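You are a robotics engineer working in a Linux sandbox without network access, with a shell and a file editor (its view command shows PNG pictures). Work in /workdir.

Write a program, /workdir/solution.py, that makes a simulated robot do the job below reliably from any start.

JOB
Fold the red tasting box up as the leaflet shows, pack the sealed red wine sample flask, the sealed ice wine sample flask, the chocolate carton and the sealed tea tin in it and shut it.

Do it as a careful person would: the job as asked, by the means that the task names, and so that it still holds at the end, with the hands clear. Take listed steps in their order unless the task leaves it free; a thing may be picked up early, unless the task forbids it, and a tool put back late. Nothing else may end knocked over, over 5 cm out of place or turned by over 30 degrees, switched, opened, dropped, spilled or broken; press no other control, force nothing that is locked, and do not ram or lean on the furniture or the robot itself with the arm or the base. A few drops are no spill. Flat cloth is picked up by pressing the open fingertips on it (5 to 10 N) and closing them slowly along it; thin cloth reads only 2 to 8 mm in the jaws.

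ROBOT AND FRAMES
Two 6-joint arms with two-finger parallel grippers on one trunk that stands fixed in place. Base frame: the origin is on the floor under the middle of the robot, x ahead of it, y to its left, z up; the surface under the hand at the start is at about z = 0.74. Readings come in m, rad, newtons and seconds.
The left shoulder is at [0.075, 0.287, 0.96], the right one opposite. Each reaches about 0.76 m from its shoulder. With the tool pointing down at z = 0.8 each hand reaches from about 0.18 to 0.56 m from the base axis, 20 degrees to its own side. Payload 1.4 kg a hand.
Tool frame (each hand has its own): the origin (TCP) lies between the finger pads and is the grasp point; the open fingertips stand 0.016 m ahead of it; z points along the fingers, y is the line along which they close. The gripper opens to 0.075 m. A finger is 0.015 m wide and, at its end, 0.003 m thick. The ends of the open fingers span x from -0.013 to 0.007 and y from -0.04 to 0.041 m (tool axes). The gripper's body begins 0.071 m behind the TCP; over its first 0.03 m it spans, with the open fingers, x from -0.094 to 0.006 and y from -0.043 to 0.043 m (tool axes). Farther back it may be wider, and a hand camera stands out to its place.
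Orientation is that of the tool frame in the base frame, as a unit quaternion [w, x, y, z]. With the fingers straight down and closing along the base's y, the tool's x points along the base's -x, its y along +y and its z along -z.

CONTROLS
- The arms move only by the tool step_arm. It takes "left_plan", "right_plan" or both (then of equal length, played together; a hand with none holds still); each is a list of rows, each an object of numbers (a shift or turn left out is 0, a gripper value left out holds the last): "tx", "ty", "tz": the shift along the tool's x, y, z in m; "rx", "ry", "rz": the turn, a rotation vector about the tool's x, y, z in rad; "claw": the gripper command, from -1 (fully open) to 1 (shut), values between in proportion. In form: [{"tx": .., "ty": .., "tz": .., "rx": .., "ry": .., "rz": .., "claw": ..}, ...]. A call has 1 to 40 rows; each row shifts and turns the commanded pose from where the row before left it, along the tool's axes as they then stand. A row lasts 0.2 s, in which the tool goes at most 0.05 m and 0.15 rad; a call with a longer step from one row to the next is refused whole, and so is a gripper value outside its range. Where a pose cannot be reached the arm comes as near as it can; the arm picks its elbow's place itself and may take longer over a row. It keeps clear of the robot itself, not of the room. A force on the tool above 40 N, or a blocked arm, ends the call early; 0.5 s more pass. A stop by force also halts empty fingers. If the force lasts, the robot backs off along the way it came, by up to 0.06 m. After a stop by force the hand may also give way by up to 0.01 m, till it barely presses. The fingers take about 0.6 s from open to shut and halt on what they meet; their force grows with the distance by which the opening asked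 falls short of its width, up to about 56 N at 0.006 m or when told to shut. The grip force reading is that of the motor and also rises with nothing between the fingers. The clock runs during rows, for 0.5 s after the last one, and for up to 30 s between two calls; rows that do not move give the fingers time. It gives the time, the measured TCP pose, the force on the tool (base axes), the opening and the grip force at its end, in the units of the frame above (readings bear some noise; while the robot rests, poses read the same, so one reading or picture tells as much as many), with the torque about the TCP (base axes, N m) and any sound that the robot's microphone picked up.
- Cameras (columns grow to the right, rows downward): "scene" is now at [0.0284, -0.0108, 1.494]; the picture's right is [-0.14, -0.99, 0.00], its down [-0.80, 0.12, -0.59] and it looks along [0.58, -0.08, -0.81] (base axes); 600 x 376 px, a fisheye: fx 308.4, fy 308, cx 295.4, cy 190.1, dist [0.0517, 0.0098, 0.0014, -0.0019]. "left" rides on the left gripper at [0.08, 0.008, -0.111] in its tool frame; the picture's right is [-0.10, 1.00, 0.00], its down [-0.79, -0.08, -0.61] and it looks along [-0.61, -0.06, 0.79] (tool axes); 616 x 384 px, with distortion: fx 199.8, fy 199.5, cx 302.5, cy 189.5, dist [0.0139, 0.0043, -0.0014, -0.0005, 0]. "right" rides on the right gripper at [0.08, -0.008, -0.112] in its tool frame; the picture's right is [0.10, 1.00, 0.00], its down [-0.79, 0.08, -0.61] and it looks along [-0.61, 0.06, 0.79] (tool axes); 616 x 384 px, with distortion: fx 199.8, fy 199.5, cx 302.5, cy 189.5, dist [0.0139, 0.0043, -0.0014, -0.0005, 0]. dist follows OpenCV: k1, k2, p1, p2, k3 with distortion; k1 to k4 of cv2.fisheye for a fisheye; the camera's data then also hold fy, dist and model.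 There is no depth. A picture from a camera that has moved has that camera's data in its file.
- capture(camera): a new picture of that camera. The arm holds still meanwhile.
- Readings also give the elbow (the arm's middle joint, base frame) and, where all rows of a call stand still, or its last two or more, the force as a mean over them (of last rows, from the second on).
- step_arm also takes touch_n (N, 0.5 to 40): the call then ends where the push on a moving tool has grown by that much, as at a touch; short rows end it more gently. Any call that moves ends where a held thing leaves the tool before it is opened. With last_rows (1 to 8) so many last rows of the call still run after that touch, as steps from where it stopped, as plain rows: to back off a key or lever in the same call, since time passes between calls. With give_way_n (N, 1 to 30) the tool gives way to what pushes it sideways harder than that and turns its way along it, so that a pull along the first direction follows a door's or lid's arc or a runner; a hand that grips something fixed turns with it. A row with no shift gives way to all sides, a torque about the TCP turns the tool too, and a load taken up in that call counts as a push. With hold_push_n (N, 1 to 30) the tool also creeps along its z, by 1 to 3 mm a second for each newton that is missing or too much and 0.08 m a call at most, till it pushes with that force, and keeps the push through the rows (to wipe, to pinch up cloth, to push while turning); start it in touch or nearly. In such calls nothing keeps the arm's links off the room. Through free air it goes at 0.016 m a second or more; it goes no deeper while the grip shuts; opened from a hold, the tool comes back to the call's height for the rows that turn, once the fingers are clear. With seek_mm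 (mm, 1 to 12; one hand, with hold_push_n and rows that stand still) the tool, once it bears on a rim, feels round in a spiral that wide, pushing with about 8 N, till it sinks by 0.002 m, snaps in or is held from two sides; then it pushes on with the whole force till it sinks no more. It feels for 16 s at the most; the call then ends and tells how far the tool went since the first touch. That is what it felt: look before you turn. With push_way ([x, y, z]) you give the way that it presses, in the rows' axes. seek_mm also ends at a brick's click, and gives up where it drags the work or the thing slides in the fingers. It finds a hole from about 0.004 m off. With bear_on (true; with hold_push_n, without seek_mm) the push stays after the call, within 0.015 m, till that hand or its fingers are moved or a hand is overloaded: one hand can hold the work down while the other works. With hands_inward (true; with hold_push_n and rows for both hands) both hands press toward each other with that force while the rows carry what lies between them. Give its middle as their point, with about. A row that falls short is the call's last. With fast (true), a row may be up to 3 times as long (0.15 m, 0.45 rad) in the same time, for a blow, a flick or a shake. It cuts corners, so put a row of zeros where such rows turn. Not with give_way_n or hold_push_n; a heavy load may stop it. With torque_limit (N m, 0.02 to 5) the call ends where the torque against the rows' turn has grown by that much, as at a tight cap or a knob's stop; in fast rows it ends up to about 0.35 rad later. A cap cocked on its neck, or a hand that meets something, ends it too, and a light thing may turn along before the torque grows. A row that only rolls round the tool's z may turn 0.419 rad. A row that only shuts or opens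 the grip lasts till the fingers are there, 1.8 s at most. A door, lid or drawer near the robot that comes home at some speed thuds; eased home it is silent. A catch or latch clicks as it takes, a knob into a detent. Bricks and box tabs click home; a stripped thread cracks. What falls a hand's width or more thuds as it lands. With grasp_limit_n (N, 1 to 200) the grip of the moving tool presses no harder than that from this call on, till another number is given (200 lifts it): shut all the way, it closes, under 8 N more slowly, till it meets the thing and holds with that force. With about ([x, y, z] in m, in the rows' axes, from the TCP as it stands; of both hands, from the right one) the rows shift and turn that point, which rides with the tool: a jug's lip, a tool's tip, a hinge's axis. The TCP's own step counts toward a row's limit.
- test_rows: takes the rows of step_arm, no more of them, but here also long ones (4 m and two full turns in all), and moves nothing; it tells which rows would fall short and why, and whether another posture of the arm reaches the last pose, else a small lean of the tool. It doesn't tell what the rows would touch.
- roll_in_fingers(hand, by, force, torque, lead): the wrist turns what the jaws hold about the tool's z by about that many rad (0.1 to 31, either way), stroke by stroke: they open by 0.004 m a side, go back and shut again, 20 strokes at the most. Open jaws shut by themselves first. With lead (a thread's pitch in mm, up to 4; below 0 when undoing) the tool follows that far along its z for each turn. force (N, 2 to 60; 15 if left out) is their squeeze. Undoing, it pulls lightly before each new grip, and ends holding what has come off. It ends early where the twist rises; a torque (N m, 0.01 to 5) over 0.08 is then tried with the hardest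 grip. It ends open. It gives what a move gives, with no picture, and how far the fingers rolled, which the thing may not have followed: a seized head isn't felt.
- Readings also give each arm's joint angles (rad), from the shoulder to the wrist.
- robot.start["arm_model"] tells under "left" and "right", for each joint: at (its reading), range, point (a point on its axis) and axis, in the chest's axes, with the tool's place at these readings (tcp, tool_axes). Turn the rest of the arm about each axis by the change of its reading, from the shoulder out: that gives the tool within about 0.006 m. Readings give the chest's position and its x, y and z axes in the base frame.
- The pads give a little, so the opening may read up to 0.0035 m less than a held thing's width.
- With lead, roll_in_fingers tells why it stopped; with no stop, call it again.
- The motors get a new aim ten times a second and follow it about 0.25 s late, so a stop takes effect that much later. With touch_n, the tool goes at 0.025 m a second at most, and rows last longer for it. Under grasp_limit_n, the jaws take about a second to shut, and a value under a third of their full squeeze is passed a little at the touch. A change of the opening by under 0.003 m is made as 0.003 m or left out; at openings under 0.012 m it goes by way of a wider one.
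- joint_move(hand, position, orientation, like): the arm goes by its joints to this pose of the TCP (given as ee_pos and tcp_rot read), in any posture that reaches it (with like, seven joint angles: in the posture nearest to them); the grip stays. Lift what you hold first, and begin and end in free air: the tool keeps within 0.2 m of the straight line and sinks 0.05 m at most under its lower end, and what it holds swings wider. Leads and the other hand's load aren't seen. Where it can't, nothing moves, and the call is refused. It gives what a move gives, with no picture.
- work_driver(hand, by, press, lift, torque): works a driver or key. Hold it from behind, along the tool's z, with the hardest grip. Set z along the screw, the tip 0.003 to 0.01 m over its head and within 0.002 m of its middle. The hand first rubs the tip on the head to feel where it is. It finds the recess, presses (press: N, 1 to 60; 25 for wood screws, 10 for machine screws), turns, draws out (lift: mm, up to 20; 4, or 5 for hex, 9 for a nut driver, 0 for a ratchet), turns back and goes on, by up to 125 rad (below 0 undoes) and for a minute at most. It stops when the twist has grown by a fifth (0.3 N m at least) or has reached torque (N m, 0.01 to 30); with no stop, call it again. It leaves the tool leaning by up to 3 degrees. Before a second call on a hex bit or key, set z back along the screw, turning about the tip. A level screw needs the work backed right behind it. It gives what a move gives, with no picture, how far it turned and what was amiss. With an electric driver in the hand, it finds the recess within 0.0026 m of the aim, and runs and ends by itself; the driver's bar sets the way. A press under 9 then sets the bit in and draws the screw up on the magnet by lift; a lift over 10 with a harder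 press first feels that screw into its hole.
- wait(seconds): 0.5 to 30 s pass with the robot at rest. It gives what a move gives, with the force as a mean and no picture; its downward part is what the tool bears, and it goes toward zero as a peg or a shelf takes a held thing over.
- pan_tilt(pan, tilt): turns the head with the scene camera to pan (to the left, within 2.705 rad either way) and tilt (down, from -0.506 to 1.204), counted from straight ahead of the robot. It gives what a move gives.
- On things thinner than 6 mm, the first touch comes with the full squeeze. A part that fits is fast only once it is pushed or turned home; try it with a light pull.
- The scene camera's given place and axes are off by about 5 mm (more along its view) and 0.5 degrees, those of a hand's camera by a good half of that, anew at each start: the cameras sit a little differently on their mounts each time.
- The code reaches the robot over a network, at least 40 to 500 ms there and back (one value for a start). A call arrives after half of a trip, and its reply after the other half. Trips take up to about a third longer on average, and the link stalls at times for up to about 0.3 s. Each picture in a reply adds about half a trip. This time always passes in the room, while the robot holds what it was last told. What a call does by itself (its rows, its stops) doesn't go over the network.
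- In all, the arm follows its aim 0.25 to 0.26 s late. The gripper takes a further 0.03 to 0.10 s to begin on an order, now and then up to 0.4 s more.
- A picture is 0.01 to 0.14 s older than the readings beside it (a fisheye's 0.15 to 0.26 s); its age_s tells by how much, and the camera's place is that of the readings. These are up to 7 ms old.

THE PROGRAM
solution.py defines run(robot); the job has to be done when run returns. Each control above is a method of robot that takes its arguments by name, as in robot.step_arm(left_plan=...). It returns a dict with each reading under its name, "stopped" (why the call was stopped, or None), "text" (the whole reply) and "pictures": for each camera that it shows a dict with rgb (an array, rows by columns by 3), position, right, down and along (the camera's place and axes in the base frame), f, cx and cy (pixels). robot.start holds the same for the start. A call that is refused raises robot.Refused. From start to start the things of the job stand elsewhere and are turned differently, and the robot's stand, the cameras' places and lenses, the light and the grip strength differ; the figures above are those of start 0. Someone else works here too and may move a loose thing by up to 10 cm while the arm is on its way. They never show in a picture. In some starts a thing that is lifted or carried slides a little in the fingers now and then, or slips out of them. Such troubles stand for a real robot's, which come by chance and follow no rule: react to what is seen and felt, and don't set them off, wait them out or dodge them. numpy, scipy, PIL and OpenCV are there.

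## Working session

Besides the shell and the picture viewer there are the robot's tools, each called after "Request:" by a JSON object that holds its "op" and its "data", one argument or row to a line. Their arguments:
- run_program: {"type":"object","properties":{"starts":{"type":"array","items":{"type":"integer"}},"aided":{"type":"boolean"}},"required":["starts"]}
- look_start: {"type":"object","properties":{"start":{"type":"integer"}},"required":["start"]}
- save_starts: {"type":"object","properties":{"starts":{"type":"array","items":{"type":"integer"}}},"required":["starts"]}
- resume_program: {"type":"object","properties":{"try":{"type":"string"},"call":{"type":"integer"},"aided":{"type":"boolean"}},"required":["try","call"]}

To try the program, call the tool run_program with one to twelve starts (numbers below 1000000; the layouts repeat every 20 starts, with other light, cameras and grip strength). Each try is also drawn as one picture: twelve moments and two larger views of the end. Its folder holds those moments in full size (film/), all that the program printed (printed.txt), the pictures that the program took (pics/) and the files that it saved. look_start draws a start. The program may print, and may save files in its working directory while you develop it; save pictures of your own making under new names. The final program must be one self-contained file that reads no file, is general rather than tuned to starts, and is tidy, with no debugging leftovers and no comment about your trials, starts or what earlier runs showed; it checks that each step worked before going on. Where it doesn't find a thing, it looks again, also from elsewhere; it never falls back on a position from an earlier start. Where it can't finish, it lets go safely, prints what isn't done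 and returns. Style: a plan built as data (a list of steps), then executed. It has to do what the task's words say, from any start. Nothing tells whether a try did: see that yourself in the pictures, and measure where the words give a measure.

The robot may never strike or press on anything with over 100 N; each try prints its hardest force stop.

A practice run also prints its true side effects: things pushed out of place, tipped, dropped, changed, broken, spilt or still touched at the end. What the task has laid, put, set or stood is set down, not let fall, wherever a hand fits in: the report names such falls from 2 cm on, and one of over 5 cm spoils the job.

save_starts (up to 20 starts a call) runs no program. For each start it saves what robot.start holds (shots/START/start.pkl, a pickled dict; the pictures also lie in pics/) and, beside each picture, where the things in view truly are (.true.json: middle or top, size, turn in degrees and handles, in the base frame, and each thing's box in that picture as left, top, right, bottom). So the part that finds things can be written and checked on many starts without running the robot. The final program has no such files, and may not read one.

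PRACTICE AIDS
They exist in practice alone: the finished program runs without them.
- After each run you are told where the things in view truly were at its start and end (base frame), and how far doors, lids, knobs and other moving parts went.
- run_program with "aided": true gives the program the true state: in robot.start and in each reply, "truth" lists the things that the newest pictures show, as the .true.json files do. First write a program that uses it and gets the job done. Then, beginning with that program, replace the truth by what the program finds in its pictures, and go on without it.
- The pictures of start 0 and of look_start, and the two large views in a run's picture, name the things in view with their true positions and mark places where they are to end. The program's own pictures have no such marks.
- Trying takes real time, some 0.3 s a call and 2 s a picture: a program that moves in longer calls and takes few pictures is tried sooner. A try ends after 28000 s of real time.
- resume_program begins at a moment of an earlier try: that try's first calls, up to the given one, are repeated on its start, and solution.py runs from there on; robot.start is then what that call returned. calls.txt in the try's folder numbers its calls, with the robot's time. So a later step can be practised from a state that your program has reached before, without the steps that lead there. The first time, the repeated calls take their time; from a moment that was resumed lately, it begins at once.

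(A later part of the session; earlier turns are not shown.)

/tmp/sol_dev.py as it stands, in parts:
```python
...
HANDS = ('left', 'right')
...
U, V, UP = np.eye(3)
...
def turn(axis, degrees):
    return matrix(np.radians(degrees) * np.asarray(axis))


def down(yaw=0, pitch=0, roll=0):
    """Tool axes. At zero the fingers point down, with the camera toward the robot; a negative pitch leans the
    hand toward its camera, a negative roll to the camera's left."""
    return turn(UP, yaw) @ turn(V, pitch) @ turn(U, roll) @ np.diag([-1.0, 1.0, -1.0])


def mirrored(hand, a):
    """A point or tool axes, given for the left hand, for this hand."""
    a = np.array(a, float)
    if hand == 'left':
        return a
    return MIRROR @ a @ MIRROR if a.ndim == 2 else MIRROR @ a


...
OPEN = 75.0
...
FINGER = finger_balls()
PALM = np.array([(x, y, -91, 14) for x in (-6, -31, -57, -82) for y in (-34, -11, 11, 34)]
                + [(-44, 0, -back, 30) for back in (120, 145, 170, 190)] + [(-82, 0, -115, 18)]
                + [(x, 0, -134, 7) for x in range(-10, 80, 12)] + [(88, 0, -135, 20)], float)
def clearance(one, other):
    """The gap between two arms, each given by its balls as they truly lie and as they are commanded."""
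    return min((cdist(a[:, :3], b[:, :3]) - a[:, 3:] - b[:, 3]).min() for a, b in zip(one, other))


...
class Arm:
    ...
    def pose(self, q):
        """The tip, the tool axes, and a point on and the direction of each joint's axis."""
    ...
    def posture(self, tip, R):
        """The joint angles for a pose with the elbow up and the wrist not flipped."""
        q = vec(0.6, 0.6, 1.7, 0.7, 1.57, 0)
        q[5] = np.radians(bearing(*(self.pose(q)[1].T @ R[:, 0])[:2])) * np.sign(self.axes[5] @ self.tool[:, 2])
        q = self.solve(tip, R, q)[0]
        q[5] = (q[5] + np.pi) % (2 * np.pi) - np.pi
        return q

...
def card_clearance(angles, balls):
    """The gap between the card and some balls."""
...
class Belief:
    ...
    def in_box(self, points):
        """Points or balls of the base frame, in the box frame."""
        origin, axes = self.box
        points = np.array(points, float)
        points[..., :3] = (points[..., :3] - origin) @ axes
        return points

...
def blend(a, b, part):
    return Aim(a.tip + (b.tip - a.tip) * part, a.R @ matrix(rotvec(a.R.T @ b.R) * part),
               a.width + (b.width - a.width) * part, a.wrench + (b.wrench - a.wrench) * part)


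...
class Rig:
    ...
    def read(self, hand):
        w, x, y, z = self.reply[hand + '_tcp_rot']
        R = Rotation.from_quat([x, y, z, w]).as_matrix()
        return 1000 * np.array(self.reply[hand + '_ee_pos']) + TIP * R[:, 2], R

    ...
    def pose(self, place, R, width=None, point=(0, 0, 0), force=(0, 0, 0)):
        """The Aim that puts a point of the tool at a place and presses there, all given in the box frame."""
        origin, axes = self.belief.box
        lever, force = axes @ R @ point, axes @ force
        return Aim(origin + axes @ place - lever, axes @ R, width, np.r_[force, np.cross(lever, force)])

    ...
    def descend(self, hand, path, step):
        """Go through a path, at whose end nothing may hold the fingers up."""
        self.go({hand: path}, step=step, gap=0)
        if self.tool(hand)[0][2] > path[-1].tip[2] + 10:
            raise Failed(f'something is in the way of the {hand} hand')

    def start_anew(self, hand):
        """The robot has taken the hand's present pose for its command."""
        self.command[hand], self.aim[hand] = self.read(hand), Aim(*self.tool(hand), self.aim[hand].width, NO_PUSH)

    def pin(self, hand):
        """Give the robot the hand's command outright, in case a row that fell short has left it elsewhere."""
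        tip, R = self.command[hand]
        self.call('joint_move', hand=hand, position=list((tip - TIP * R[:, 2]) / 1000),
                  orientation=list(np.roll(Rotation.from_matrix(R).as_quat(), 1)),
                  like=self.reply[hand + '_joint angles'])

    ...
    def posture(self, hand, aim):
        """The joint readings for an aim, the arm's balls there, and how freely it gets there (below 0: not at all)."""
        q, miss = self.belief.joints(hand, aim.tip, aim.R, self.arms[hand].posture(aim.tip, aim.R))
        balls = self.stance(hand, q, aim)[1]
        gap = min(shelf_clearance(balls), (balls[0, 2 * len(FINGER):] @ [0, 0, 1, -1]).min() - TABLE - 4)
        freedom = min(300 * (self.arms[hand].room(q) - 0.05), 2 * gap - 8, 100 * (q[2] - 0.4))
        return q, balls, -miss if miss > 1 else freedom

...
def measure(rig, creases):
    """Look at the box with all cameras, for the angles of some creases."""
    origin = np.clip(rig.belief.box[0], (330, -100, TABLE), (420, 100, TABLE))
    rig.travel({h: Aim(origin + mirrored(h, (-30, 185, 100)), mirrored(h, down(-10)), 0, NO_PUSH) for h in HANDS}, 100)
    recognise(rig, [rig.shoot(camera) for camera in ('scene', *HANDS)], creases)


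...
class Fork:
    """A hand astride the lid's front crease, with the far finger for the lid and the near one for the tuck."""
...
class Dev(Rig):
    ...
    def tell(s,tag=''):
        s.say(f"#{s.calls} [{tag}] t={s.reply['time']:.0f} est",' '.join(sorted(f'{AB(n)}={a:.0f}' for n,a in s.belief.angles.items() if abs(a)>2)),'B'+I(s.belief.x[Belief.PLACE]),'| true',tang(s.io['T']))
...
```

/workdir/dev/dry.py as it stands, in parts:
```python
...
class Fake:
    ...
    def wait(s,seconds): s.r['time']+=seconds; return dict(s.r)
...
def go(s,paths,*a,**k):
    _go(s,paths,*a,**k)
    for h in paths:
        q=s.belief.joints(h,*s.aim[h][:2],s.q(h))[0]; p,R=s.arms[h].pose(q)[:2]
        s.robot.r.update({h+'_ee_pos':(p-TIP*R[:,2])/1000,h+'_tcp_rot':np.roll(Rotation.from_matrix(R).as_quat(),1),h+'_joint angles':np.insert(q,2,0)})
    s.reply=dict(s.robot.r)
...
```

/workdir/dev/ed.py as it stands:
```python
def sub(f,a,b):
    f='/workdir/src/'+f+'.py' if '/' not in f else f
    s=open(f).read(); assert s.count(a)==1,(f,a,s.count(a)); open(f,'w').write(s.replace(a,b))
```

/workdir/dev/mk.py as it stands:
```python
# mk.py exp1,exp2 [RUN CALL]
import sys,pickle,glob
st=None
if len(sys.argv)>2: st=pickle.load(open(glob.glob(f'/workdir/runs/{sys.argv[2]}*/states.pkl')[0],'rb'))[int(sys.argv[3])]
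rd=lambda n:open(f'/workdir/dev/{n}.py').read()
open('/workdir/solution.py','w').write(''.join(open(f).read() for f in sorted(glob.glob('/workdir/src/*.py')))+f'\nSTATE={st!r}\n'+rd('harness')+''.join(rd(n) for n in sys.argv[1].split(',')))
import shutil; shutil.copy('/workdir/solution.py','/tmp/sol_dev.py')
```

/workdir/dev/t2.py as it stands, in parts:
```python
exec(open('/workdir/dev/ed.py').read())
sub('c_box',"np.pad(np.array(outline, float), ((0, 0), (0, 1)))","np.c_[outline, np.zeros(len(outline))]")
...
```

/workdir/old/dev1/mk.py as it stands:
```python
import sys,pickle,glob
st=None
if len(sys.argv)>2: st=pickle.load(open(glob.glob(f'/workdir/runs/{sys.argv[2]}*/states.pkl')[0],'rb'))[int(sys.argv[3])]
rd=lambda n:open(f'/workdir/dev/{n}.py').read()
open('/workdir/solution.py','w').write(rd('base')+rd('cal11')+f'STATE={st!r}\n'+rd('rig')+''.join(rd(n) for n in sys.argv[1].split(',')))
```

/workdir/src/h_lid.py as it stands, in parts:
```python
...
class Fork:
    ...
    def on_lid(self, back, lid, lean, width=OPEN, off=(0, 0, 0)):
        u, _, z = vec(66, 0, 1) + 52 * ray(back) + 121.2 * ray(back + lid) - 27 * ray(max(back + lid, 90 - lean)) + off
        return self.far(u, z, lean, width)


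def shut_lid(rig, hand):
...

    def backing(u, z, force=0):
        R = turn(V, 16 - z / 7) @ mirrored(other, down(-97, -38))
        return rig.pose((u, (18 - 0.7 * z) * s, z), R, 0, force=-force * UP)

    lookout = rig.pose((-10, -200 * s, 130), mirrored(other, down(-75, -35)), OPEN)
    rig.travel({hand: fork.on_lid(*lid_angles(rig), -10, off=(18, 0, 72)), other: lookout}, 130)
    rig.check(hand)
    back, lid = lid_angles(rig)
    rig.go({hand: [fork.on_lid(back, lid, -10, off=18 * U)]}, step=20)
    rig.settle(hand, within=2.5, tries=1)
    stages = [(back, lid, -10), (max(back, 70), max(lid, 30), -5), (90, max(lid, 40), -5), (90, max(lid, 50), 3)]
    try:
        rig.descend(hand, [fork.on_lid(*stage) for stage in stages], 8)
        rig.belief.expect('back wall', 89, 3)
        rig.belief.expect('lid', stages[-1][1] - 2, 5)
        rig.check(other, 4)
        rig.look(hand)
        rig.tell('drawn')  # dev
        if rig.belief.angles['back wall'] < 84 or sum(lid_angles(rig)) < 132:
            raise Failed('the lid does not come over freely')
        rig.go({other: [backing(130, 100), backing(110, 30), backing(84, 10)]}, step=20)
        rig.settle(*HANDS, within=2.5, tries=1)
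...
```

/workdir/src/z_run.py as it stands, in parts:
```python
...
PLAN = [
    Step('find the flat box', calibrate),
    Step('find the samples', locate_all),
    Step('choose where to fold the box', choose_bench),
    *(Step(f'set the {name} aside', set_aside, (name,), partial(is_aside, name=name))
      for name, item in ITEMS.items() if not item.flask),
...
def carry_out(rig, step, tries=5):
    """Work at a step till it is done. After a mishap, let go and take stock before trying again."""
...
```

```bash
cd /workdir && cp src/h_lid.py old/h_lid_064.py && cp src/z_run.py old/z_run_064.py
cat > /tmp/ed6.py <<'EOF'
exec(open('/workdir/dev/ed.py').read())
sub('h_lid','''        rig.descend(hand, [fork.on_lid(*stage) for stage in stages], 8)
''','''        rig.descend(hand, [fork.on_lid(*stage) for stage in stages[:2]], 8)
        rig.go({other: [backing(130, 100), backing(108, 38), backing(88, 38)]}, step=20)
        rig.go({hand: [fork.on_lid(*stage) for stage in stages[2:]], other: [backing(71, 38)]}, step=8)
        rig.go({other: [backing(108, 38), backing(130, 100), lookout]}, step=20)
''')
EOF
python3 /tmp/ed6.py
cat > dev/e19.py <<'EOF'
def main(g):
    g.reply=g.robot.start; g.wait(0.5)
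    for h in HANDS: g.start_anew(h); g.pin(h)
    measure(g,['lid','tuck'])
    carry_out(g,PLAN[-2],1)
    carry_out(g,PLAN[-1],1)
    g.tell('END')
EOF
python3 dev/mk.py e19 058_start133 391; cat dev/dry.py | cut -c1-240
```

```text
# kinematic dry run of solution.py: dry.py [start]
import os,sys; D='/tmp/dry/'+(sys.argv+['x'])[1]; os.makedirs(D,exist_ok=True); os.chdir(D)
_n,__name__=__name__,'<run_path>'; exec(compile(open('/tmp/sol_dev.py').read(),'solution.py','exec')); __name__=_n
DRY=True
class Fake:
    class Refused(Exception): pass
    def __init__(s,n):
        s.lim=dict(left=200,right=200)
        s.start=pickle.load(open(f'/workdir/shots/{n}/start.pkl','rb')); s.r={k:v for k,v in s.start.items() if k not in('arm_model',)}
        g=Dev(s); s.a=g.arms; s.c=dict(g.command); s.r.update(g.reply); s.r.update(stopped=None,text='')
    def step_arm(s,**k):
        for h in HANDS:
            if h+'_plan' not in k: continue
            p,R=s.c[h]; p=p-TIP*R[:,2]; q=np.array(s.r[h+'_joint angles'])[JOINTS]; n=len(k[h+'_plan'])
            for w in k[h+'_plan']:
                t=np.array([w['tx'],w['ty'],w['tz']]); r=[w['rx'],w['ry'],w['rz']]; assert norm(t)<=0.05 and norm(r)<=0.15,(t,r)
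                p=p+R@t*1000; R=R@matrix(r); q=s.a[h].solve(p+TIP*R[:,2],R,q)[0]
            s.c[h]=(p+TIP*R[:,2],R); s.r.update({h+'_ee_pos':p/1000,h+'_tcp_rot':np.roll(Rotation.from_matrix(R).as_quat(),1),h+'_joint angles':np.insert(q,2,0),h+'_gripper_width':max(0.001,(1-w['claw'])*0.0375)})
            s.lim[h]=k.get('grasp_limit_n',s.lim[h])
            if s.lim[h]==10: s.r[h+'_gripper_width']=max(0.045,s.r[h+'_gripper_width'])
        s.r['time']+=0.2*n+0.7; return dict(s.r)
    def wait(s,seconds): s.r['time']+=seconds; return dict(s.r)
    def pan_tilt(s,**k): return dict(s.r)
    joint_move=pan_tilt
    def capture(s,camera): return dict(pictures=s.start['pictures'])
_go=Dev.go
def go(s,paths,*a,**k):
    _go(s,paths,*a,**k)
    for h in paths:
        q=s.belief.joints(h,*s.aim[h][:2],s.q(h))[0]; p,R=s.arms[h].pose(q)[:2]
        s.robot.r.update({h+'_ee_pos':(p-TIP*R[:,2])/1000,h+'_tcp_rot':np.roll(Rotation.from_matrix(R).as_quat(),1),h+'_joint angles':np.insert(q,2,0)})
    s.reply=dict(s.robot.r)
Dev.go=go
import json,glob
NM={'red wine flask':'sealed red wine sample flask','ice wine flask':'sealed ice wine sample flask','chocolate carton':'chocolate carton','tea tin':'sealed tea tin'}
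WORLD={}
def fake_cal(g):
    T={}
    for f in glob.glob(f'/workdir/shots/{n}/pics/*.true.json'): T.update({t['name']:t for t in json.load(open(f))['things']})
    b=g.belief; t=T['red tasting box']; b.x[60:63]=1000*t['centre'][0],1000*t['centre'][1],(t['yaw']+270)%360-180
    try: b.table,b.leaflet=pickle.load(open('/workdir/dev/tables.pkl','rb'))[int(n)%20]
    except Exception: b.table,b.leaflet=bounds(vec(700,-300,0)+square(600,600).reshape(-1,3)),bounds(vec(1000,0,0)+square(250,250).reshape(-1,3))
    for k,v in NM.items():
        y=T[v]['yaw']+90; WORLD[k]=vec(*(1000*np.array(T[v]['centre'])-11.5*ITEMS[k].flask*turn(UP,y)@U)[:2],y)
    if SEED:
        rg=np.random.default_rng(SEED*100+int(n)); E=pickle.load(open('/workdir/dev/errors.pkl','rb')); e,off=E[rg.integers(len(E))]
        b.x[:54]=1.15*e; b.x[60:62]+=off; g.bias={h:rg.normal(0,0.008,6) for h in HANDS}; g.aim={h:Aim(*g.tool(h),75,NO_PUSH) for h in HANDS}
        for k in WORLD: WORLD[k][:2]+=off
    park(g)
PLAN[0]=PLAN[0]._replace(act=fake_cal)
def sight(g,name,shot,near,span,yaws=0):
    if span==24: WORLD[name]=vec(*near[:2],yaws[0])
    g.spots[name]=WORLD.setdefault(name,g.spots.get(name)); return True
def find_item(*a): return None
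Dev.learn=lambda s,*a,**k:True
_pt=close_front
def close_front(g,h): _pt(g,h); g.clicks=2
PLAN[:]=[p._replace(act=close_front) if p.act is _pt else p for p in PLAN]
if __name__=='__main__':
  for n in sys.argv[1:] or [11]:
    SEED,n=divmod(int(n),20); f=Fake(n); t0=f.r['time']; run(f)
    print(n+20*SEED,' ; '.join(l.strip() for l in open('out.txt') if any(k in l for k in ('MISHAP','File')))[:130],'sim s',round(f.r['time']-t0))
```

Request:
{"op": "resume_program", "data": {
  "try": "057_start133",
  "call": 469,
  "aided": true
}}

```text
start 133: the program ran to its end; ended at 1049 s after 26 calls; force stops 0; side effects: none; picture: runs/065_start133/film.png
truly, at the start (base frame, m): red tasting box middle [0.441, -0.067, 0.741], turned -57.0 degrees; sealed red wine sample flask middle [0.291, 0.151, 0.75], turned -84.0 degrees; red tasting box inside top [0.442, -0.066, 0.742], turned -57.0 degrees; sealed ice wine sample flask middle [0.463, 0.182, 0.75], turned -120.0 degrees; chocolate carton middle [0.388, -0.386, 0.75], turned -143.0 degrees; sealed tea tin middle [0.483, -0.329, 0.751], turned 63.0 degrees; red tasting box inner wall middle [0.318, -0.146, 0.741], turned to -0.0 degrees (shut 90.0, open 0.0); red tasting box wall top middle [0.341, -0.131, 0.741], turned to -0.0 degrees (shut 90.0, open 0.0); red tasting box front wall middle [0.365, -0.116, 0.741], turned to -0.0 degrees (shut 90.0, open 0.0); red tasting box right front ear middle [0.436, -0.227, 0.741], turned to -0.0 degrees (shut 90.0, open 0.0); red tasting box left front ear middle [0.293, -0.005, 0.741], turned to -0.0 degrees (shut 90.0, open 0.0); red tasting box left side middle [0.37, 0.044, 0.741], turned to 0.0 degrees (shut 90.0, open 0.0); red tasting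 box right side middle [0.513, -0.178, 0.741], turned to 0.0 degrees (shut 90.0, open 0.0); red tasting box left back ear middle [0.446, 0.093, 0.741], turned to 0.0 degrees (shut 90.0, open 0.0); red tasting box back wall middle [0.518, -0.018, 0.741], turned to -0.0 degrees (shut 90.0, open 0.0); red tasting box right back ear middle [0.588, -0.129, 0.741], turned to 0.0 degrees (shut 90.0, open 0.0)
truly, at the end (base frame, m): red tasting box middle [0.332, 0.001, 0.741], turned -94.0 degrees; sealed red wine sample flask middle [0.34, 0.071, 0.752], turned -96.0 degrees; red tasting box inside top [0.334, 0.0, 0.742], turned -94.0 degrees; sealed ice wine sample flask middle [0.338, 0.018, 0.752], turned -94.0 degrees; chocolate carton middle [0.31, -0.053, 0.752], turned -4.0 degrees; sealed tea tin middle [0.366, -0.046, 0.753], turned 59.0 degrees; red tasting box right side middle [0.325, -0.106, 0.767], turned to 89.3 degrees (shut 90.0, open 0.0); red tasting box left side middle [0.34, 0.107, 0.767], turned to 89.3 degrees (shut 90.0, open 0.0); red tasting box left front ear middle [0.276, 0.082, 0.767], turned to 89.6 degrees (shut 90.0, open 0.0); red tasting box right front ear middle [0.265, -0.072, 0.767], turned to 89.6 degrees (shut 90.0, open 0.0); red tasting box right back ear middle [0.391, -0.083, 0.767], turned to 84.8 degrees (shut 90.0, open 0.0); red tasting box right lid wing middle [0.446, -0.11, 0.833], turned to 89.9 degrees (shut 90.0, open 0.0); red tasting box left back ear middle [0.401, 0.074, 0.767], turned to 87.5 degrees (shut 90.0, open 0.0); red tasting box left lid wing middle [0.46, 0.094, 0.833], turned to 90.6 degrees (shut 90.0, open 0.0); red tasting box wall top middle [0.27, 0.005, 0.793], turned to 91.5 degrees (shut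 90.0, open 0.0); red tasting box front wall middle [0.268, 0.005, 0.767], turned to 89.5 degrees (shut 90.0, open 0.0)
truly, parts that move: red tasting box inner wall turns from 90 (shut) to 0 (open) degrees: -0 at the start, -0 to 87.7 on the way, 87.7 at the end; red tasting box wall top turns from 90 (shut) to 0 (open) degrees: -0 at the start, -0 to 91.5 on the way, 91.5 at the end; red tasting box front wall turns from 90 (shut) to 0 (open) degrees: -0 at the start, -0 to 89.5 on the way, 89.5 at the end; red tasting box right front ear turns from 90 (shut) to 0 (open) degrees: -0 at the start, -0 to 89.6 on the way, 89.6 at the end; red tasting box left front ear turns from 90 (shut) to 0 (open) degrees: -0 at the start, -0 to 89.6 on the way, 89.6 at the end; red tasting box left side turns from 90 (shut) to 0 (open) degrees: 0 at the start, 0 to 89.3 on the way, 89.3 at the end; red tasting box right side turns from 90 (shut) to 0 (open) degrees: 0 at the start, 0 to 89.3 on the way, 89.3 at the end; red tasting box left back ear turns from 90 (shut) to 0 (open) degrees: 0 at the start, 0 to 87.8 on the way, 87.5 at the end
```

```bash
cd /workdir && cat runs/065_start133/out.txt | cut -c1-260
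```

```text
#398 REVISED BW 38->30 L 24->36
OFF wall top 84 92
OFF inner wall 100 88
#398 [lid,tuck] t=1008 est BW=30 FW=89 IW=100 L=34 LBE=88 LFE=90 LS=91 LW=88 RBE=90 RFE=90 RS=90 RW=88 T=63 WT=84 B338,0,-3 | true FW=90 LBE=88 LFE=90 LS=89 LW=91 RBE=85 RFE=90 RS=89 RW=90 WT=92 B332,0,741,-4,0
== #398 spread the sides 
#401 spread_sides l -28,92,77 e -8,1,-3 F 0,1,-1 w0 r -21,-92,76 e -1,-1,-4 F -1,0,-1 w0 | FW=90 IW=88 LBE=88 LS=89 LW=91 RBE=85 RFE=90 RS=89 RW=90 WT=92 B332,1,741,-4,0
== #401 shut the lid 
#404 shut_lid l 147,11,103 e -3,1,0 F 0,-1,2 w75 | BW=30 L=33 LBE=88 LS=89 LW=91 RBE=85 RFE=90 RS=89 RW=90 T=64 B332,1,741,-4,0
#406 descend l 24,10,134 e 1,0,-4 F 3,-1,0 w75 r -13,-203,130 e 2,-1,0 F 1,0,0 w75 | BW=59 FW=90 IW=88 L=48 LBE=88 LS=89 LW=91 RW=90 T=63 WT=92 B332,1,741,-4,0
#406 shut_lid r -13,-203,130 e 2,-1,0 F 1,0,0 w75 | BW=59 FW=90 IW=88 L=48 LBE=88 LS=89 LW=91 RW=90 T=63 WT=92 B332,1,741,-4,0
#407 shut_lid l 22,12,199 e -1,2,-6 F -1,1,0 w75 | IW=88 L=34 LBE=88 LW=91 RBE=85 RFE=90 RS=89 RW=90 T=63 WT=92 B332,1,741,-4,0
#407 MISHAP the hands would meet
#408 let_go l 22,12,199 e 0,0,0 F -1,-1,1 w75 r -13,-203,129 e 0,0,-1 F 0,2,0 w75 | IW=88 L=34 LBE=88 LW=91 RBE=85 RFE=90 RS=89 RW=90 T=63 WT=92 B332,1,741,-4,0
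#411 pinned l 21,13,197 e -1,1,-2 F 0,-1,1 w75 r -13,-203,129 e 0,0,-1 F 0,0,0 w75 | IW=88 L=34 LBE=88 LW=91 RBE=85 RFE=90 RS=89 RW=90 T=63 WT=92 B332,1,741,-4,0
#413 REVISED BW 48->30 L 28->36
OFF wall top 83 92
OFF inner wall 101 88
#413 [lid,tuck,left wing,right wing] t=1043 est BW=31 FW=89 IW=101 L=33 LBE=88 LFE=90 LS=91 LW=88 RBE=90 RFE=90 RS=90 RW=88 T=63 WT=83 B339,0,-3 | true LBE=88 LS=89 LW=91 RBE=85 RFE=90 RS=89 RW=90 B332,1,741,-4,0
OFF wall top 82 92
OFF inner wall 102 88
#417 [lid,tuck,left wing,right wing] t=1049 est BW=28 FW=89 IW=102 L=35 LBE=88 LFE=90 LS=91 LW=88 RBE=90 RFE=90 RS=90 RW=88 T=63 WT=82 B339,0,-3 | true FW=90 LBE=88 LFE=90 LS=89 LW=91 RBE=85 RFE=90 RS=89 RW=90 WT=92 B332,1,741,-4,0
#417 File "solution.py", line 2027, in run / File "solution.py", line 2035, in main / File "solution.py", line 1942, in carry_out <run_path>.Failed: 1 tries did not do it
```

```bash
cd /workdir && python3 dev/mk.py e19 065_start133 406 && cat > /tmp/c1.py <<'EOF'
import os; os.makedirs('/tmp/c',exist_ok=True); os.chdir('/tmp/c')
_n,__name__=__name__,'<run_path>'; exec(compile(open('/tmp/sol_dev.py').read(),'solution.py','exec')); __name__=_n
g=Dev(None); hand,other,s='left','right',1; fork=Fork(g,hand)
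def backing(u,z,force=0,v=None,lean=None,side=-38,yaw=-97):
    R=turn(V,16-z/7 if lean is None else lean)@mirrored(other,down(yaw,side))
    return g.pose((u,(18-0.7*z)*s if v is None else v,z),R,0,force=-force*UP)
lookout=g.pose((-10,-200*s,130),mirrored(other,down(-75,-35)),OPEN)
def cl(a,b):
    qa,A,fa=g.posture(hand,a); qb,B,fb=g.posture(other,b)
    D=cdist(A[0][:,:3],B[0][:,:3])-A[0][:,3:]-B[0][:,3]; i,j=np.unravel_index(D.argmin(),D.shape)
    return round(clearance(A,B)),(i-2*len(FINGER),j-2*len(FINGER)),round(fb)
print(len(FINGER),len(PALM))
for st in ((62,33,-5),(70,33,-5),(70,33,-15),(80,35,-5),(90,40,-5),(90,50,3)):
    a=fork.on_lid(*st); print(st, g.belief.in_box(a.tip).round())
    print('  in ',[cl(a,blend(lookout,backing(130,100),t)) for t in (0.2,0.4,0.6,0.8,1)])
    print('  b  ',[cl(a,backing(*p)) for p in ((119,69),(108,38),(88,38),(71,38))])
    print('  v50',[cl(a,backing(*p,v=-50-0.7*(p[1]-38))) for p in ((130,100),(119,69),(108,38),(88,38),(71,38))])
EOF
python3 /tmp/c1.py | sed 's/np.int64//g'
```

```text
36 30
(62, 33, -5) [ 45.  10. 137.]
  in  [(86, ((-1), (-37)), 102), (68, ((-1), (-37)), 102), (47, ((-37), (-1)), 102), (21, ((-37), (14)), 102), (1, ((-37), (15)), 91)]
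  b   [(2, ((-42), (15)), 86), (-3, ((-59), (15)), 79), (-7, ((-59), (15)), 94), (-12, ((-59), (14)), 102)]
  v50 [(39, ((-37), (15)), 98), (33, ((-37), (15)), 95), (31, ((-54), (15)), 90), (25, ((-69), (-37)), 102), (25, ((-69), (-37)), 102)]
(70, 33, -5) [ 25.  10. 138.]
  in  [(89, ((-1), (-37)), 102), (75, ((-37), (-1)), 102), (46, ((-37), (-37)), 102), (22, ((-37), (15)), 102), (13, ((-37), (15)), 91)]
  b   [(14, ((-42), (15)), 86), (15, ((-54), (15)), 79), (-3, ((-59), (15)), 94), (-9, ((-59), (15)), 102)]
  v50 [(45, ((-37), (15)), 98), (40, ((-37), (15)), 95), (39, ((-50), (15)), 90), (31, ((-54), (15)), 102), (25, ((-69), (-37)), 102)]
(70, 33, -15) [ 27.  10. 132.]
  in  [(92, ((-1), (-37)), 102), (73, ((-37), (-37)), 102), (43, ((-37), (-37)), 102), (25, ((-37), (15)), 102), (26, ((-37), (15)), 91)]
  b   [(23, ((-42), (15)), 86), (19, ((-59), (15)), 79), (0, ((-59), (15)), 94), (-10, ((-59), (15)), 102)]
  v50 [(53, ((-37), (15)), 98), (48, ((-37), (15)), 95), (42, ((-54), (15)), 90), (32, ((-54), (15)), 102), (25, ((-69), (-37)), 102)]
(80, 35, -5) [ -2.  10. 134.]
  in  [(95, ((-1), (-37)), 102), (69, ((-37), (-37)), 102), (42, ((-37), (-37)), 102), (29, ((-37), (15)), 102), (35, ((-37), (15)), 91)]
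  b   [(35, ((-42), (15)), 86), (40, ((-47), (15)), 79), (22, ((-54), (15)), 94), (5, ((-54), (15)), 102)]
  v50 [(59, ((-37), (15)), 98), (53, ((-37), (15)), 95), (55, ((-42), (15)), 90), (42, ((-50), (15)), 102), (33, ((-50), (15)), 102)]
(90, 40, -5) [-32.  10. 122.]
  in  [(92, ((-37), (-37)), 102), (64, ((-37), (-37)), 102), (48, ((-37), (-37)), 102), (49, ((-37), (15)), 102), (63, ((-37), (15)), 91)]
  b   [(61, ((-38), (15)), 86), (62, ((-44), (15)), 79), (44, ((-44), (15)), 94), (29, ((-43), (15)), 102)]
  v50 [(81, ((-37), (15)), 98), (72, ((-37), (15)), 95), (72, ((-42), (15)), 90), (56, ((-42), (15)), 102), (43, ((-42), (15)), 102)]
(90, 50, 3) [-44.  10. 116.]
  in  [(94, ((14), (-37)), 102), (64, ((-37), (-37)), 102), (47, ((-37), (-37)), 102), (50, ((-37), (15)), 102), (62, ((-37), (15)), 91)]
  b   [(58, ((-37), (15)), 86), (61, ((-39), (15)), 79), (42, ((-43), (15)), 94), (26, ((-43), (15)), 102)]
  v50 [(80, ((-37), (15)), 98), (68, ((-37), (15)), 95), (68, ((-37), (15)), 90), (52, ((-37), (15)), 102), (39, ((-42), (15)), 102)]
```

```bash
cd /workdir && cat > /tmp/ed7.py <<'EOF'
exec(open('/workdir/dev/ed.py').read())
sub('h_lid','''    def backing(u, z, force=0):
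        R = turn(V, 16 - z / 7) @ mirrored(other, down(-97, -38))
        return rig.pose((u, (18 - 0.7 * z) * s, z), R, 0, force=-force * UP)
''','''    def backing(u, z, force=0, aside=0):
        R = turn(V, 16 - z / 7) @ mirrored(other, down(-97, -38))
        return rig.pose((u, (18 - 0.7 * z - aside) * s, z), R, 0, force=-force * UP)
''')
sub('h_lid','''        rig.go({other: [backing(130, 100), backing(108, 38), backing(88, 38)]}, step=20)
        rig.go({hand: [fork.on_lid(*stage) for stage in stages[2:]], other: [backing(71, 38)]}, step=8)
        rig.go({other: [backing(108, 38), backing(130, 100), lookout]}, step=20)
''','''        rig.go({other: raising[:3]}, step=20)
        rig.go({hand: [fork.on_lid(*stage) for stage in stages[2:]], other: raising[3:]}, step=8)
        rig.go({other: [raising[1], raising[0], lookout]}, step=20)
''')
sub('h_lid','''    try:
        rig.descend(hand, [fork.on_lid(*stage) for stage in stages[:2]], 8)
''','''    raising = [backing(u, z, aside=42) for u, z in ((135, 100), (114, 38), (88, 38), (71, 38))]
    try:
        rig.descend(hand, [fork.on_lid(*stage) for stage in stages[:2]], 8)
''')
EOF
python3 /tmp/ed7.py; python3 dev/mk.py e19 065_start133 406; cat >> /tmp/c1.py <<'EOF'
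print('card')
for A in ((55,50),(59,48),(66,34)):
  ang=dict(g.belief.angles); ang['back wall'],ang['lid']=A
  P=[lookout,backing(135,100,v=-94),backing(114,38,v=-50.6)]
  print(A,[round(card_clearance(ang,g.belief.in_box(g.posture(other,blend(a,b,t))[1][0]))) for a,b in zip(P,P[1:]) for t in np.arange(0.1,1.01,0.1)])
for A in ((88,52),(84,60)):
  ang=dict(g.belief.angles); ang['back wall'],ang['lid']=A
  print(A,[round(card_clearance(ang,g.belief.in_box(g.posture(other,blend(a,b,t))[1][0]))) for a,b in zip(P,P[1:]) for t in np.arange(0.1,1.01,0.1)])
  Q=[lookout,backing(130,100),backing(110,30)]
  print(' old',[round(card_clearance(ang,g.belief.in_box(g.posture(other,blend(a,b,t))[1][0]))) for a,b in zip(Q,Q[1:]) for t in np.arange(0.1,1.01,0.1)])
EOF
python3 /tmp/c1.py | sed 's/np.int64//g' | tail -8
```

```text
card
(55, 50) [63, 52, 47, 41, 30, 17, 12, 15, 28, 35, 32, 31, 30, 28, 27, 24, 22, 18, 14, 11]
(59, 48) [65, 56, 49, 41, 26, 15, 14, 19, 36, 41, 39, 38, 37, 35, 33, 30, 27, 23, 19, 16]
(66, 34) [62, 51, 41, 39, 33, 17, 7, 11, 22, 31, 30, 29, 27, 26, 24, 22, 21, 19, 15, 13]
(88, 52) [70, 61, 46, 44, 52, 53, 56, 54, 51, 66, 62, 60, 57, 53, 51, 48, 44, 44, 42, 42]
 old [67, 53, 35, 40, 38, 40, 46, 55, 59, 71, 70, 65, 60, 55, 51, 48, 46, 44, 42, 38]
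(84, 60) [71, 60, 46, 48, 54, 54, 55, 54, 51, 66, 62, 60, 57, 52, 49, 46, 44, 43, 42, 40]
 old [69, 52, 35, 42, 40, 41, 46, 55, 59, 71, 67, 62, 56, 52, 48, 44, 42, 40, 38, 35]
```

```bash
cd /workdir && cat > /tmp/ed8.py <<'EOF'
exec(open('/workdir/dev/ed.py').read())
sub('h_lid','''    raising = [backing(u, z, aside=42) for u, z in ((135, 100), (114, 38), (88, 38), (71, 38))]
''','''    raising = [backing(135, 90, aside=105), *(backing(u, 38, aside=42) for u in (116, 88, 71))]
''')
EOF
python3 /tmp/ed8.py; grep -n "raising" src/h_lid.py; python3 dev/mk.py e19 065_start133 406; sed -i 's/backing(135,100,v=-94),backing(114,38,v=-50.6)/backing(135,90,v=-150),backing(116,38,v=-50.6)/' /tmp/c1.py; python3 /tmp/c1.py | sed 's/np.int64//g' | tail -8; python3 dev/mk.py e19 058_start133 391
```

```text
128:    raising = [backing(135, 90, aside=105), *(backing(u, 38, aside=42) for u in (116, 88, 71))]
131:        rig.go({other: raising[:3]}, step=20)
132:        rig.go({hand: [fork.on_lid(*stage) for stage in stages[2:]], other: raising[3:]}, step=8)
133:        rig.go({other: [raising[1], raising[0], lookout]}, step=20)
card
(55, 50) [69, 63, 60, 58, 44, 34, 33, 39, 33, 50, 48, 38, 34, 30, 29, 28, 25, 21, 18, 13]
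(59, 48) [70, 66, 64, 52, 40, 35, 37, 38, 39, 56, 47, 42, 38, 37, 35, 31, 28, 25, 22, 18]
(66, 34) [68, 62, 57, 54, 42, 34, 32, 35, 31, 47, 45, 35, 31, 28, 27, 26, 25, 21, 19, 15]
(88, 52) [74, 71, 62, 53, 59, 58, 56, 58, 65, 76, 71, 66, 59, 50, 44, 39, 37, 39, 42, 44]
 old [67, 53, 35, 40, 38, 40, 46, 55, 59, 71, 70, 65, 60, 55, 51, 48, 46, 44, 42, 38]
(84, 60) [74, 70, 61, 54, 61, 58, 55, 55, 62, 73, 68, 63, 55, 46, 39, 34, 32, 35, 38, 42]
 old [69, 52, 35, 42, 40, 41, 46, 55, 59, 71, 67, 62, 56, 52, 48, 44, 42, 40, 38, 35]
```

Request:
{"op": "resume_program", "data": {
  "try": "057_start133",
  "call": 469,
  "aided": true
}}

```text
start 133: the program ran to its end; ended at 1062 s after 31 calls; force stops 0; side effects: none; picture: runs/066_start133/film.png
truly, at the start (base frame, m): red tasting box middle [0.441, -0.067, 0.741], turned -57.0 degrees; sealed red wine sample flask middle [0.291, 0.151, 0.75], turned -84.0 degrees; red tasting box inside top [0.442, -0.066, 0.742], turned -57.0 degrees; sealed ice wine sample flask middle [0.463, 0.182, 0.75], turned -120.0 degrees; chocolate carton middle [0.388, -0.386, 0.75], turned -143.0 degrees; sealed tea tin middle [0.483, -0.329, 0.751], turned 63.0 degrees; red tasting box inner wall middle [0.318, -0.146, 0.741], turned to -0.0 degrees (shut 90.0, open 0.0); red tasting box wall top middle [0.341, -0.131, 0.741], turned to -0.0 degrees (shut 90.0, open 0.0); red tasting box front wall middle [0.365, -0.116, 0.741], turned to -0.0 degrees (shut 90.0, open 0.0); red tasting box right front ear middle [0.436, -0.227, 0.741], turned to -0.0 degrees (shut 90.0, open 0.0); red tasting box left front ear middle [0.293, -0.005, 0.741], turned to -0.0 degrees (shut 90.0, open 0.0); red tasting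 box left side middle [0.37, 0.044, 0.741], turned to 0.0 degrees (shut 90.0, open 0.0); red tasting box right side middle [0.513, -0.178, 0.741], turned to 0.0 degrees (shut 90.0, open 0.0); red tasting box left back ear middle [0.446, 0.093, 0.741], turned to 0.0 degrees (shut 90.0, open 0.0); red tasting box back wall middle [0.518, -0.018, 0.741], turned to -0.0 degrees (shut 90.0, open 0.0); red tasting box right back ear middle [0.588, -0.129, 0.741], turned to 0.0 degrees (shut 90.0, open 0.0)
truly, at the end (base frame, m): red tasting box middle [0.305, 0.004, 0.741], turned -92.0 degrees; sealed red wine sample flask middle [0.31, 0.075, 0.752], turned -94.0 degrees; red tasting box inside top [0.307, 0.004, 0.742], turned -92.0 degrees; sealed ice wine sample flask middle [0.311, 0.022, 0.752], turned -91.0 degrees; chocolate carton middle [0.285, -0.05, 0.752], turned -1.0 degrees; sealed tea tin middle [0.341, -0.041, 0.753], turned 62.0 degrees; red tasting box left side middle [0.308, 0.11, 0.767], turned to 89.3 degrees (shut 90.0, open 0.0); red tasting box right side middle [0.302, -0.102, 0.767], turned to 89.3 degrees (shut 90.0, open 0.0); red tasting box left front ear middle [0.245, 0.083, 0.767], turned to 89.6 degrees (shut 90.0, open 0.0); red tasting box right front ear middle [0.241, -0.071, 0.767], turned to 89.6 degrees (shut 90.0, open 0.0); red tasting box left back ear middle [0.371, 0.081, 0.767], turned to 87.5 degrees (shut 90.0, open 0.0); red tasting box right back ear middle [0.368, -0.077, 0.767], turned to 84.8 degrees (shut 90.0, open 0.0); red tasting box right lid wing middle [0.426, -0.102, 0.832], turned to 89.8 degrees (shut 90.0, open 0.0); red tasting box left lid wing middle [0.432, 0.103, 0.832], turned to 90.2 degrees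 (shut 90.0, open 0.0); red tasting box wall top middle [0.243, 0.006, 0.793], turned to 91.5 degrees (shut 90.0, open 0.0); red tasting box inner wall middle [0.246, 0.006, 0.767], turned to 87.7 degrees (shut 90.0, open 0.0)
truly, parts that move: red tasting box inner wall turns from 90 (shut) to 0 (open) degrees: -0 at the start, -0 to 87.7 on the way, 87.7 at the end; red tasting box wall top turns from 90 (shut) to 0 (open) degrees: -0 at the start, -0 to 91.5 on the way, 91.5 at the end; red tasting box front wall turns from 90 (shut) to 0 (open) degrees: -0 at the start, -0 to 89.5 on the way, 89.5 at the end; red tasting box right front ear turns from 90 (shut) to 0 (open) degrees: -0 at the start, -0 to 89.6 on the way, 89.6 at the end; red tasting box left front ear turns from 90 (shut) to 0 (open) degrees: -0 at the start, -0 to 89.6 on the way, 89.6 at the end; red tasting box left side turns from 90 (shut) to 0 (open) degrees: 0 at the start, 0 to 89.3 on the way, 89.3 at the end; red tasting box right side turns from 90 (shut) to 0 (open) degrees: 0 at the start, 0 to 89.3 on the way, 89.3 at the end; red tasting box left back ear turns from 90 (shut) to 0 (open) degrees: 0 at the start, 0 to 91.6 on the way, 87.5 at the end
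```

```bash
cd /workdir && cat runs/066_start133/out.txt | cut -c1-260 | grep -v OFF; ls runs/066_start133/pics | grep png | tr '\n' ' '
```

```text
#398 REVISED BW 38->30 L 24->36
#398 [lid,tuck] t=1008 est BW=30 FW=89 IW=100 L=34 LBE=88 LFE=90 LS=91 LW=88 RBE=90 RFE=90 RS=90 RW=88 T=63 WT=84 B339,0,-3 | true IW=88 LBE=88 LFE=90 LS=89 LW=91 RBE=85 RFE=90 RS=89 RW=90 WT=92 B332,0,741,-4,0
== #398 spread the sides 
#401 spread_sides l -28,93,78 e -8,2,-2 F 0,1,-1 w0 r -21,-91,77 e -1,0,-3 F -2,-1,-1 w0 | FW=90 IW=88 LBE=88 LS=89 LW=91 RBE=85 RFE=90 RS=89 RW=90 WT=92 B333,1,741,-4,0
== #401 shut the lid 
#404 shut_lid l 147,11,103 e -3,1,1 F 1,-1,1 w75 | BW=30 L=33 LBE=88 LS=89 LW=91 RBE=85 RFE=90 RS=89 RW=90 T=64 B333,1,741,-4,0
#406 descend l 24,11,134 e 1,1,-4 F 2,0,0 w75 r -13,-202,129 e 1,-1,-1 F 0,0,0 w75 | BW=60 FW=90 IW=88 L=48 LBE=88 LS=89 LW=91 RW=90 T=63 WT=92 B333,1,741,-4,0
#407 shut_lid r 90,-54,33 e 2,-3,-5 F 3,0,-1 w0 | BW=60 IW=88 L=47 LBE=88 LW=91 RBE=88 RS=89 RW=90 T=63 WT=92 B332,1,741,-4,0
#408 shut_lid l -21,6,127 e 23,-4,11 F 0,2,3 w75 r 72,-53,33 e 1,-3,-5 F 1,0,-1 w0 | BW=71 FW=90 IW=88 L=51 LW=90 RBE=90 RS=89 RW=90 T=63 WT=92 B318,-1,741,-4,0
#409 shut_lid r -11,-202,130 e 3,-1,0 F 2,1,0 w75 | BW=72 FW=90 IW=88 L=51 LBE=92 LS=89 LW=90 RW=90 T=63 WT=92 B318,-1,741,-4,0
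#411 [drawn] t=1045 est BW=74 FW=89 IW=101 L=49 LBE=88 LFE=90 LS=91 LW=88 RBE=90 RFE=90 RS=90 RW=88 T=63 WT=83 B325,-1,-4 | true BW=72 FW=90 IW=88 L=51 LBE=92 LS=89 LW=90 RW=90 T=63 WT=92 B318,-1,741,-4,0
#412 shut_lid l -25,14,198 e 2,2,-7 F -1,0,-2 w75 | FW=90 IW=88 L=34 LS=89 LW=90 RBE=85 RS=89 RW=90 T=63 WT=92 B305,4,741,-2,0
#412 MISHAP the lid does not come over freely
#413 let_go l -24,15,198 e 1,1,0 F 0,0,1 w75 r 6,-201,130 e -1,-1,0 F 0,0,-1 w75 | FW=90 IW=88 L=34 LS=89 LW=90 RBE=85 RS=89 RW=90 T=63 WT=92 B305,4,741,-2,0
#416 pinned l -25,16,196 e -1,2,-2 F 0,0,0 w75 r 6,-200,129 e -1,0,-1 F -1,0,-1 w75 | FW=90 IW=88 L=34 LS=89 LW=90 RBE=85 RS=89 RW=90 T=63 WT=92 B305,4,741,-2,0
#418 REVISED T 63->40
#418 REVISED BW 44->30 L 20->42
#418 [lid,tuck,left wing,right wing] t=1055 est BW=33 FW=89 IW=101 L=38 LBE=88 LFE=90 LS=91 LW=88 RBE=90 RFE=90 RS=90 RW=88 T=45 WT=83 B312,3,-1 | true LBE=88 LS=89 LW=90 RBE=85 RS=89 RW=90 B305,4,741,-2,0
#422 [lid,tuck,left wing,right wing] t=1062 est BW=27 FW=89 IW=101 L=35 LBE=88 LFE=90 LS=91 LW=88 RBE=90 RFE=90 RS=90 RW=87 T=63 WT=83 B312,3,-1 | true IW=88 LBE=88 LFE=90 LS=89 LW=90 RBE=85 RFE=90 RS=89 RW=90 WT=92 B305,4,741,-2,0
#422 File "solution.py", line 2028, in run / File "solution.py", line 2036, in main / File "solution.py", line 1943, in carry_out <run_path>.Failed: 1 tries did not do it
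523_right.png 528_scene.png 529_left.png 530_right.png 532_left.png 535_left.png 542_right.png 543_left.png 550_scene.png 552_scene.png 553_left.png 554_right.png 
```

```bash
cd /workdir && cat > /tmp/ed9.py <<'EOF'
exec(open('/workdir/dev/ed.py').read())
sub('h_lid','''    stages = [(back, lid, -10), (max(back, 70), max(lid, 30), -5), (90, max(lid, 40), -5), (90, max(lid, 50), 3)]
    raising = [backing(135, 90, aside=105), *(backing(u, 38, aside=42) for u in (116, 88, 71))]
''','''    stages = [(back, lid, -10), (max(back, 70), max(lid - 8, 28), -5), (max(back, 80), max(lid - 8, 26), -5),
              (90, max(lid, 40), -5), (90, max(lid, 50), 3)]
    raising = [backing(135, 90, aside=105), *(backing(u, 42, aside=42) for u in (116, 90, 69))]
''')
sub('h_lid','''        rig.go({hand: [fork.on_lid(*stage) for stage in stages[2:]], other: raising[3:]}, step=8)
''','''        rig.go({hand: [fork.on_lid(*stages[2])], other: raising[3:]}, step=8)
        rig.descend(hand, [fork.on_lid(*stage) for stage in stages[3:]], 8)
''')
EOF
python3 /tmp/ed9.py; python3 dev/mk.py e19 058_start133 391
```

```text
(no output)
```

Request:
{"op": "resume_program", "data": {
  "try": "057_start133",
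  "call": 469,
  "aided": true
}}

```text
start 133: the program ran to its end; ended at 1064 s after 30 calls; force stops 0; side effects: none; picture: runs/067_start133/film.png
truly, at the start (base frame, m): red tasting box middle [0.441, -0.067, 0.741], turned -57.0 degrees; sealed red wine sample flask middle [0.291, 0.151, 0.75], turned -84.0 degrees; red tasting box inside top [0.442, -0.066, 0.742], turned -57.0 degrees; sealed ice wine sample flask middle [0.463, 0.182, 0.75], turned -120.0 degrees; chocolate carton middle [0.388, -0.386, 0.75], turned -143.0 degrees; sealed tea tin middle [0.483, -0.329, 0.751], turned 63.0 degrees; red tasting box inner wall middle [0.318, -0.146, 0.741], turned to -0.0 degrees (shut 90.0, open 0.0); red tasting box wall top middle [0.341, -0.131, 0.741], turned to -0.0 degrees (shut 90.0, open 0.0); red tasting box front wall middle [0.365, -0.116, 0.741], turned to -0.0 degrees (shut 90.0, open 0.0); red tasting box right front ear middle [0.436, -0.227, 0.741], turned to -0.0 degrees (shut 90.0, open 0.0); red tasting box left front ear middle [0.293, -0.005, 0.741], turned to -0.0 degrees (shut 90.0, open 0.0); red tasting box left side middle [0.37, 0.044, 0.741], turned to 0.0 degrees (shut 90.0, open 0.0); red tasting box right side middle [0.513, -0.178, 0.741], turned to 0.0 degrees (shut 90.0, open 0.0); red tasting box left back ear middle [0.446, 0.093, 0.741], turned to 0.0 degrees (shut 90.0, open 0.0); red tasting box back wall middle [0.518, -0.018, 0.741], turned to -0.0 degrees (shut 90.0, open 0.0); red tasting box right back ear middle [0.588, -0.129, 0.741], turned to 0.0 degrees (shut 90.0, open 0.0)
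truly, at the end (base frame, m): red tasting box middle [0.291, 0.006, 0.741], turned -95.0 degrees; sealed red wine sample flask middle [0.3, 0.077, 0.752], turned -97.0 degrees; red tasting box inside top [0.293, 0.006, 0.742], turned -95.0 degrees; sealed ice wine sample flask middle [0.298, 0.024, 0.752], turned -95.0 degrees; chocolate carton middle [0.268, -0.047, 0.752], turned -5.0 degrees; sealed tea tin middle [0.324, -0.04, 0.753], turned 58.0 degrees; red tasting box left side middle [0.301, 0.112, 0.767], turned to 89.3 degrees (shut 90.0, open 0.0); red tasting box right side middle [0.282, -0.1, 0.767], turned to 89.3 degrees (shut 90.0, open 0.0); red tasting box right lid wing middle [0.405, -0.106, 0.832], turned to 89.9 degrees (shut 90.0, open 0.0); red tasting box right back ear middle [0.349, -0.078, 0.767], turned to 84.8 degrees (shut 90.0, open 0.0); red tasting box left front ear middle [0.236, 0.088, 0.767], turned to 89.6 degrees (shut 90.0, open 0.0); red tasting box left back ear middle [0.361, 0.079, 0.767], turned to 87.5 degrees (shut 90.0, open 0.0); red tasting box left lid wing middle [0.423, 0.098, 0.832], turned to 90.0 degrees (shut 90.0, open 0.0); red tasting box wall top middle [0.229, 0.012, 0.793], turned to 91.5 degrees (shut 90.0, open 0.0); red tasting box inner wall middle [0.232, 0.011, 0.767], turned to 87.7 degrees (shut 90.0, open 0.0); red tasting box front wall middle [0.227, 0.012, 0.767], turned to 89.5 degrees (shut 90.0, open 0.0)
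truly, parts that move: red tasting box inner wall turns from 90 (shut) to 0 (open) degrees: -0 at the start, -0 to 87.7 on the way, 87.7 at the end; red tasting box wall top turns from 90 (shut) to 0 (open) degrees: -0 at the start, -0 to 91.5 on the way, 91.5 at the end; red tasting box front wall turns from 90 (shut) to 0 (open) degrees: -0 at the start, -0 to 89.5 on the way, 89.5 at the end; red tasting box right front ear turns from 90 (shut) to 0 (open) degrees: -0 at the start, -0 to 89.6 on the way, 89.6 at the end; red tasting box left front ear turns from 90 (shut) to 0 (open) degrees: -0 at the start, -0 to 89.6 on the way, 89.6 at the end; red tasting box left side turns from 90 (shut) to 0 (open) degrees: 0 at the start, 0 to 89.3 on the way, 89.3 at the end; red tasting box right side turns from 90 (shut) to 0 (open) degrees: 0 at the start, 0 to 89.3 on the way, 89.3 at the end; red tasting box left back ear turns from 90 (shut) to 0 (open) degrees: 0 at the start, 0 to 92.6 on the way, 87.5 at the end
```

```bash
cd /workdir && cat runs/067_start133/out.txt | cut -c1-260 | grep -v OFF; ls runs/067_start133/pics | grep png | tr '\n' ' '
```

```text
#398 REVISED BW 38->30 L 24->36
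#398 [lid,tuck] t=1008 est BW=30 FW=89 IW=100 L=34 LBE=88 LFE=90 LS=91 LW=88 RBE=90 RFE=90 RS=90 RW=88 T=63 WT=84 B339,0,-3 | true FW=90 LBE=88 LFE=90 LS=89 LW=91 RBE=85 RFE=90 RS=89 RW=90 WT=92 B332,0,741,-4,0
== #398 spread the sides 
#401 spread_sides l -28,93,77 e -8,2,-3 F 0,0,-1 w0 r -21,-91,77 e -1,0,-3 F -3,-1,-1 w0 | FW=90 IW=88 LBE=88 LS=89 LW=91 RBE=85 RFE=90 RS=89 RW=90 WT=92 B333,1,741,-4,0
== #401 shut the lid 
#404 shut_lid l 147,12,104 e -3,2,1 F 2,-1,1 w75 | BW=30 L=33 LBE=88 LS=89 LW=91 RBE=85 RFE=90 RS=89 RW=90 T=64 B333,1,741,-4,0
#406 descend l 35,11,135 e 1,1,-5 F 1,0,-1 w75 r -13,-202,130 e 2,-1,0 F 0,0,1 w75 | BW=56 IW=88 L=46 LBE=88 LS=89 LW=91 RBE=88 RW=90 T=63 WT=92 B333,1,741,-4,0
#407 shut_lid r 93,-57,38 e 3,-4,-4 F -1,0,0 w0 | BW=58 L=46 LBE=88 LS=89 LW=91 RBE=88 RS=89 RW=90 T=63 WT=92 B333,1,741,-4,0
#408 shut_lid l 11,10,136 e 0,0,-3 F 1,0,1 w75 r 72,-55,39 e 3,-2,-3 F 2,0,0 w0 | BW=64 IW=88 L=44 LBE=88 LW=91 RBE=88 RS=89 RW=90 T=63 WT=92 B322,3,741,-8,0
#409 descend l -20,5,126 e 23,-5,11 F 0,2,2 w75 r 72,-55,39 e 3,-2,-3 F 1,0,0 w0 | BW=64 FW=90 IW=88 L=54 LW=91 RBE=90 RS=89 RW=90 T=63 WT=92 B307,1,741,-8,0
#410 shut_lid r -11,-201,131 e 4,0,1 F 2,0,0 w75 | BW=65 FW=90 IW=88 L=54 LBE=93 LS=89 LW=90 RW=90 T=63 WT=92 B306,1,741,-8,0
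#411 shut_lid l -42,13,198 e 2,3,-7 F 0,0,-1 w75 | FW=90 IW=88 L=34 LBE=88 LW=90 RBE=85 RS=89 RW=90 T=63 WT=92 B291,6,741,-5,0
#411 MISHAP something is in the way of the left hand
#412 let_go l -44,13,197 e -2,0,-1 F 0,0,0 w75 r -12,-201,131 e -1,0,0 F -1,1,0 w75 | FW=90 IW=88 L=34 LBE=88 LW=90 RBE=85 RS=89 RW=90 T=63 WT=92 B291,6,741,-5,0
#415 pinned l -43,14,196 e -1,1,-2 F 0,0,0 w75 r -11,-201,131 e 0,0,0 F 0,0,0 w75 | FW=90 IW=88 L=34 LBE=88 LW=90 RBE=85 RS=89 RW=90 T=63 WT=92 B291,6,741,-5,0
#417 REVISED BW 48->30 L 28->60
FAILED fit: searching
#417 REVISED BW 48->30 L 28->42
#417 [lid,tuck,left wing,right wing] t=1056 est BW=28 FW=89 IW=101 L=35 LBE=88 LFE=90 LS=91 LW=88 RBE=90 RFE=90 RS=90 RW=88 T=63 WT=83 B298,5,-4 | true LBE=88 LS=89 LW=90 RBE=85 RFE=90 RS=89 RW=90 WT=92 B291,6,741,-5,0
#421 [lid,tuck,left wing,right wing] t=1064 est BW=28 FW=89 IW=101 L=35 LBE=88 LFE=90 LS=91 LW=88 RBE=90 RFE=90 RS=90 RW=88 T=63 WT=83 B297,6,-4 | true FW=90 IW=88 LBE=88 LFE=90 LS=89 LW=90 RBE=85 RS=89 RW=90 WT=92 B291,6,741,-5,0
#421 File "solution.py", line 2030, in run / File "solution.py", line 2038, in main / File "solution.py", line 1945, in carry_out <run_path>.Failed: 1 tries did not do it
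523_right.png 528_scene.png 529_left.png 530_right.png 532_left.png 535_left.png 549_scene.png 551_scene.png 552_left.png 553_right.png 
```

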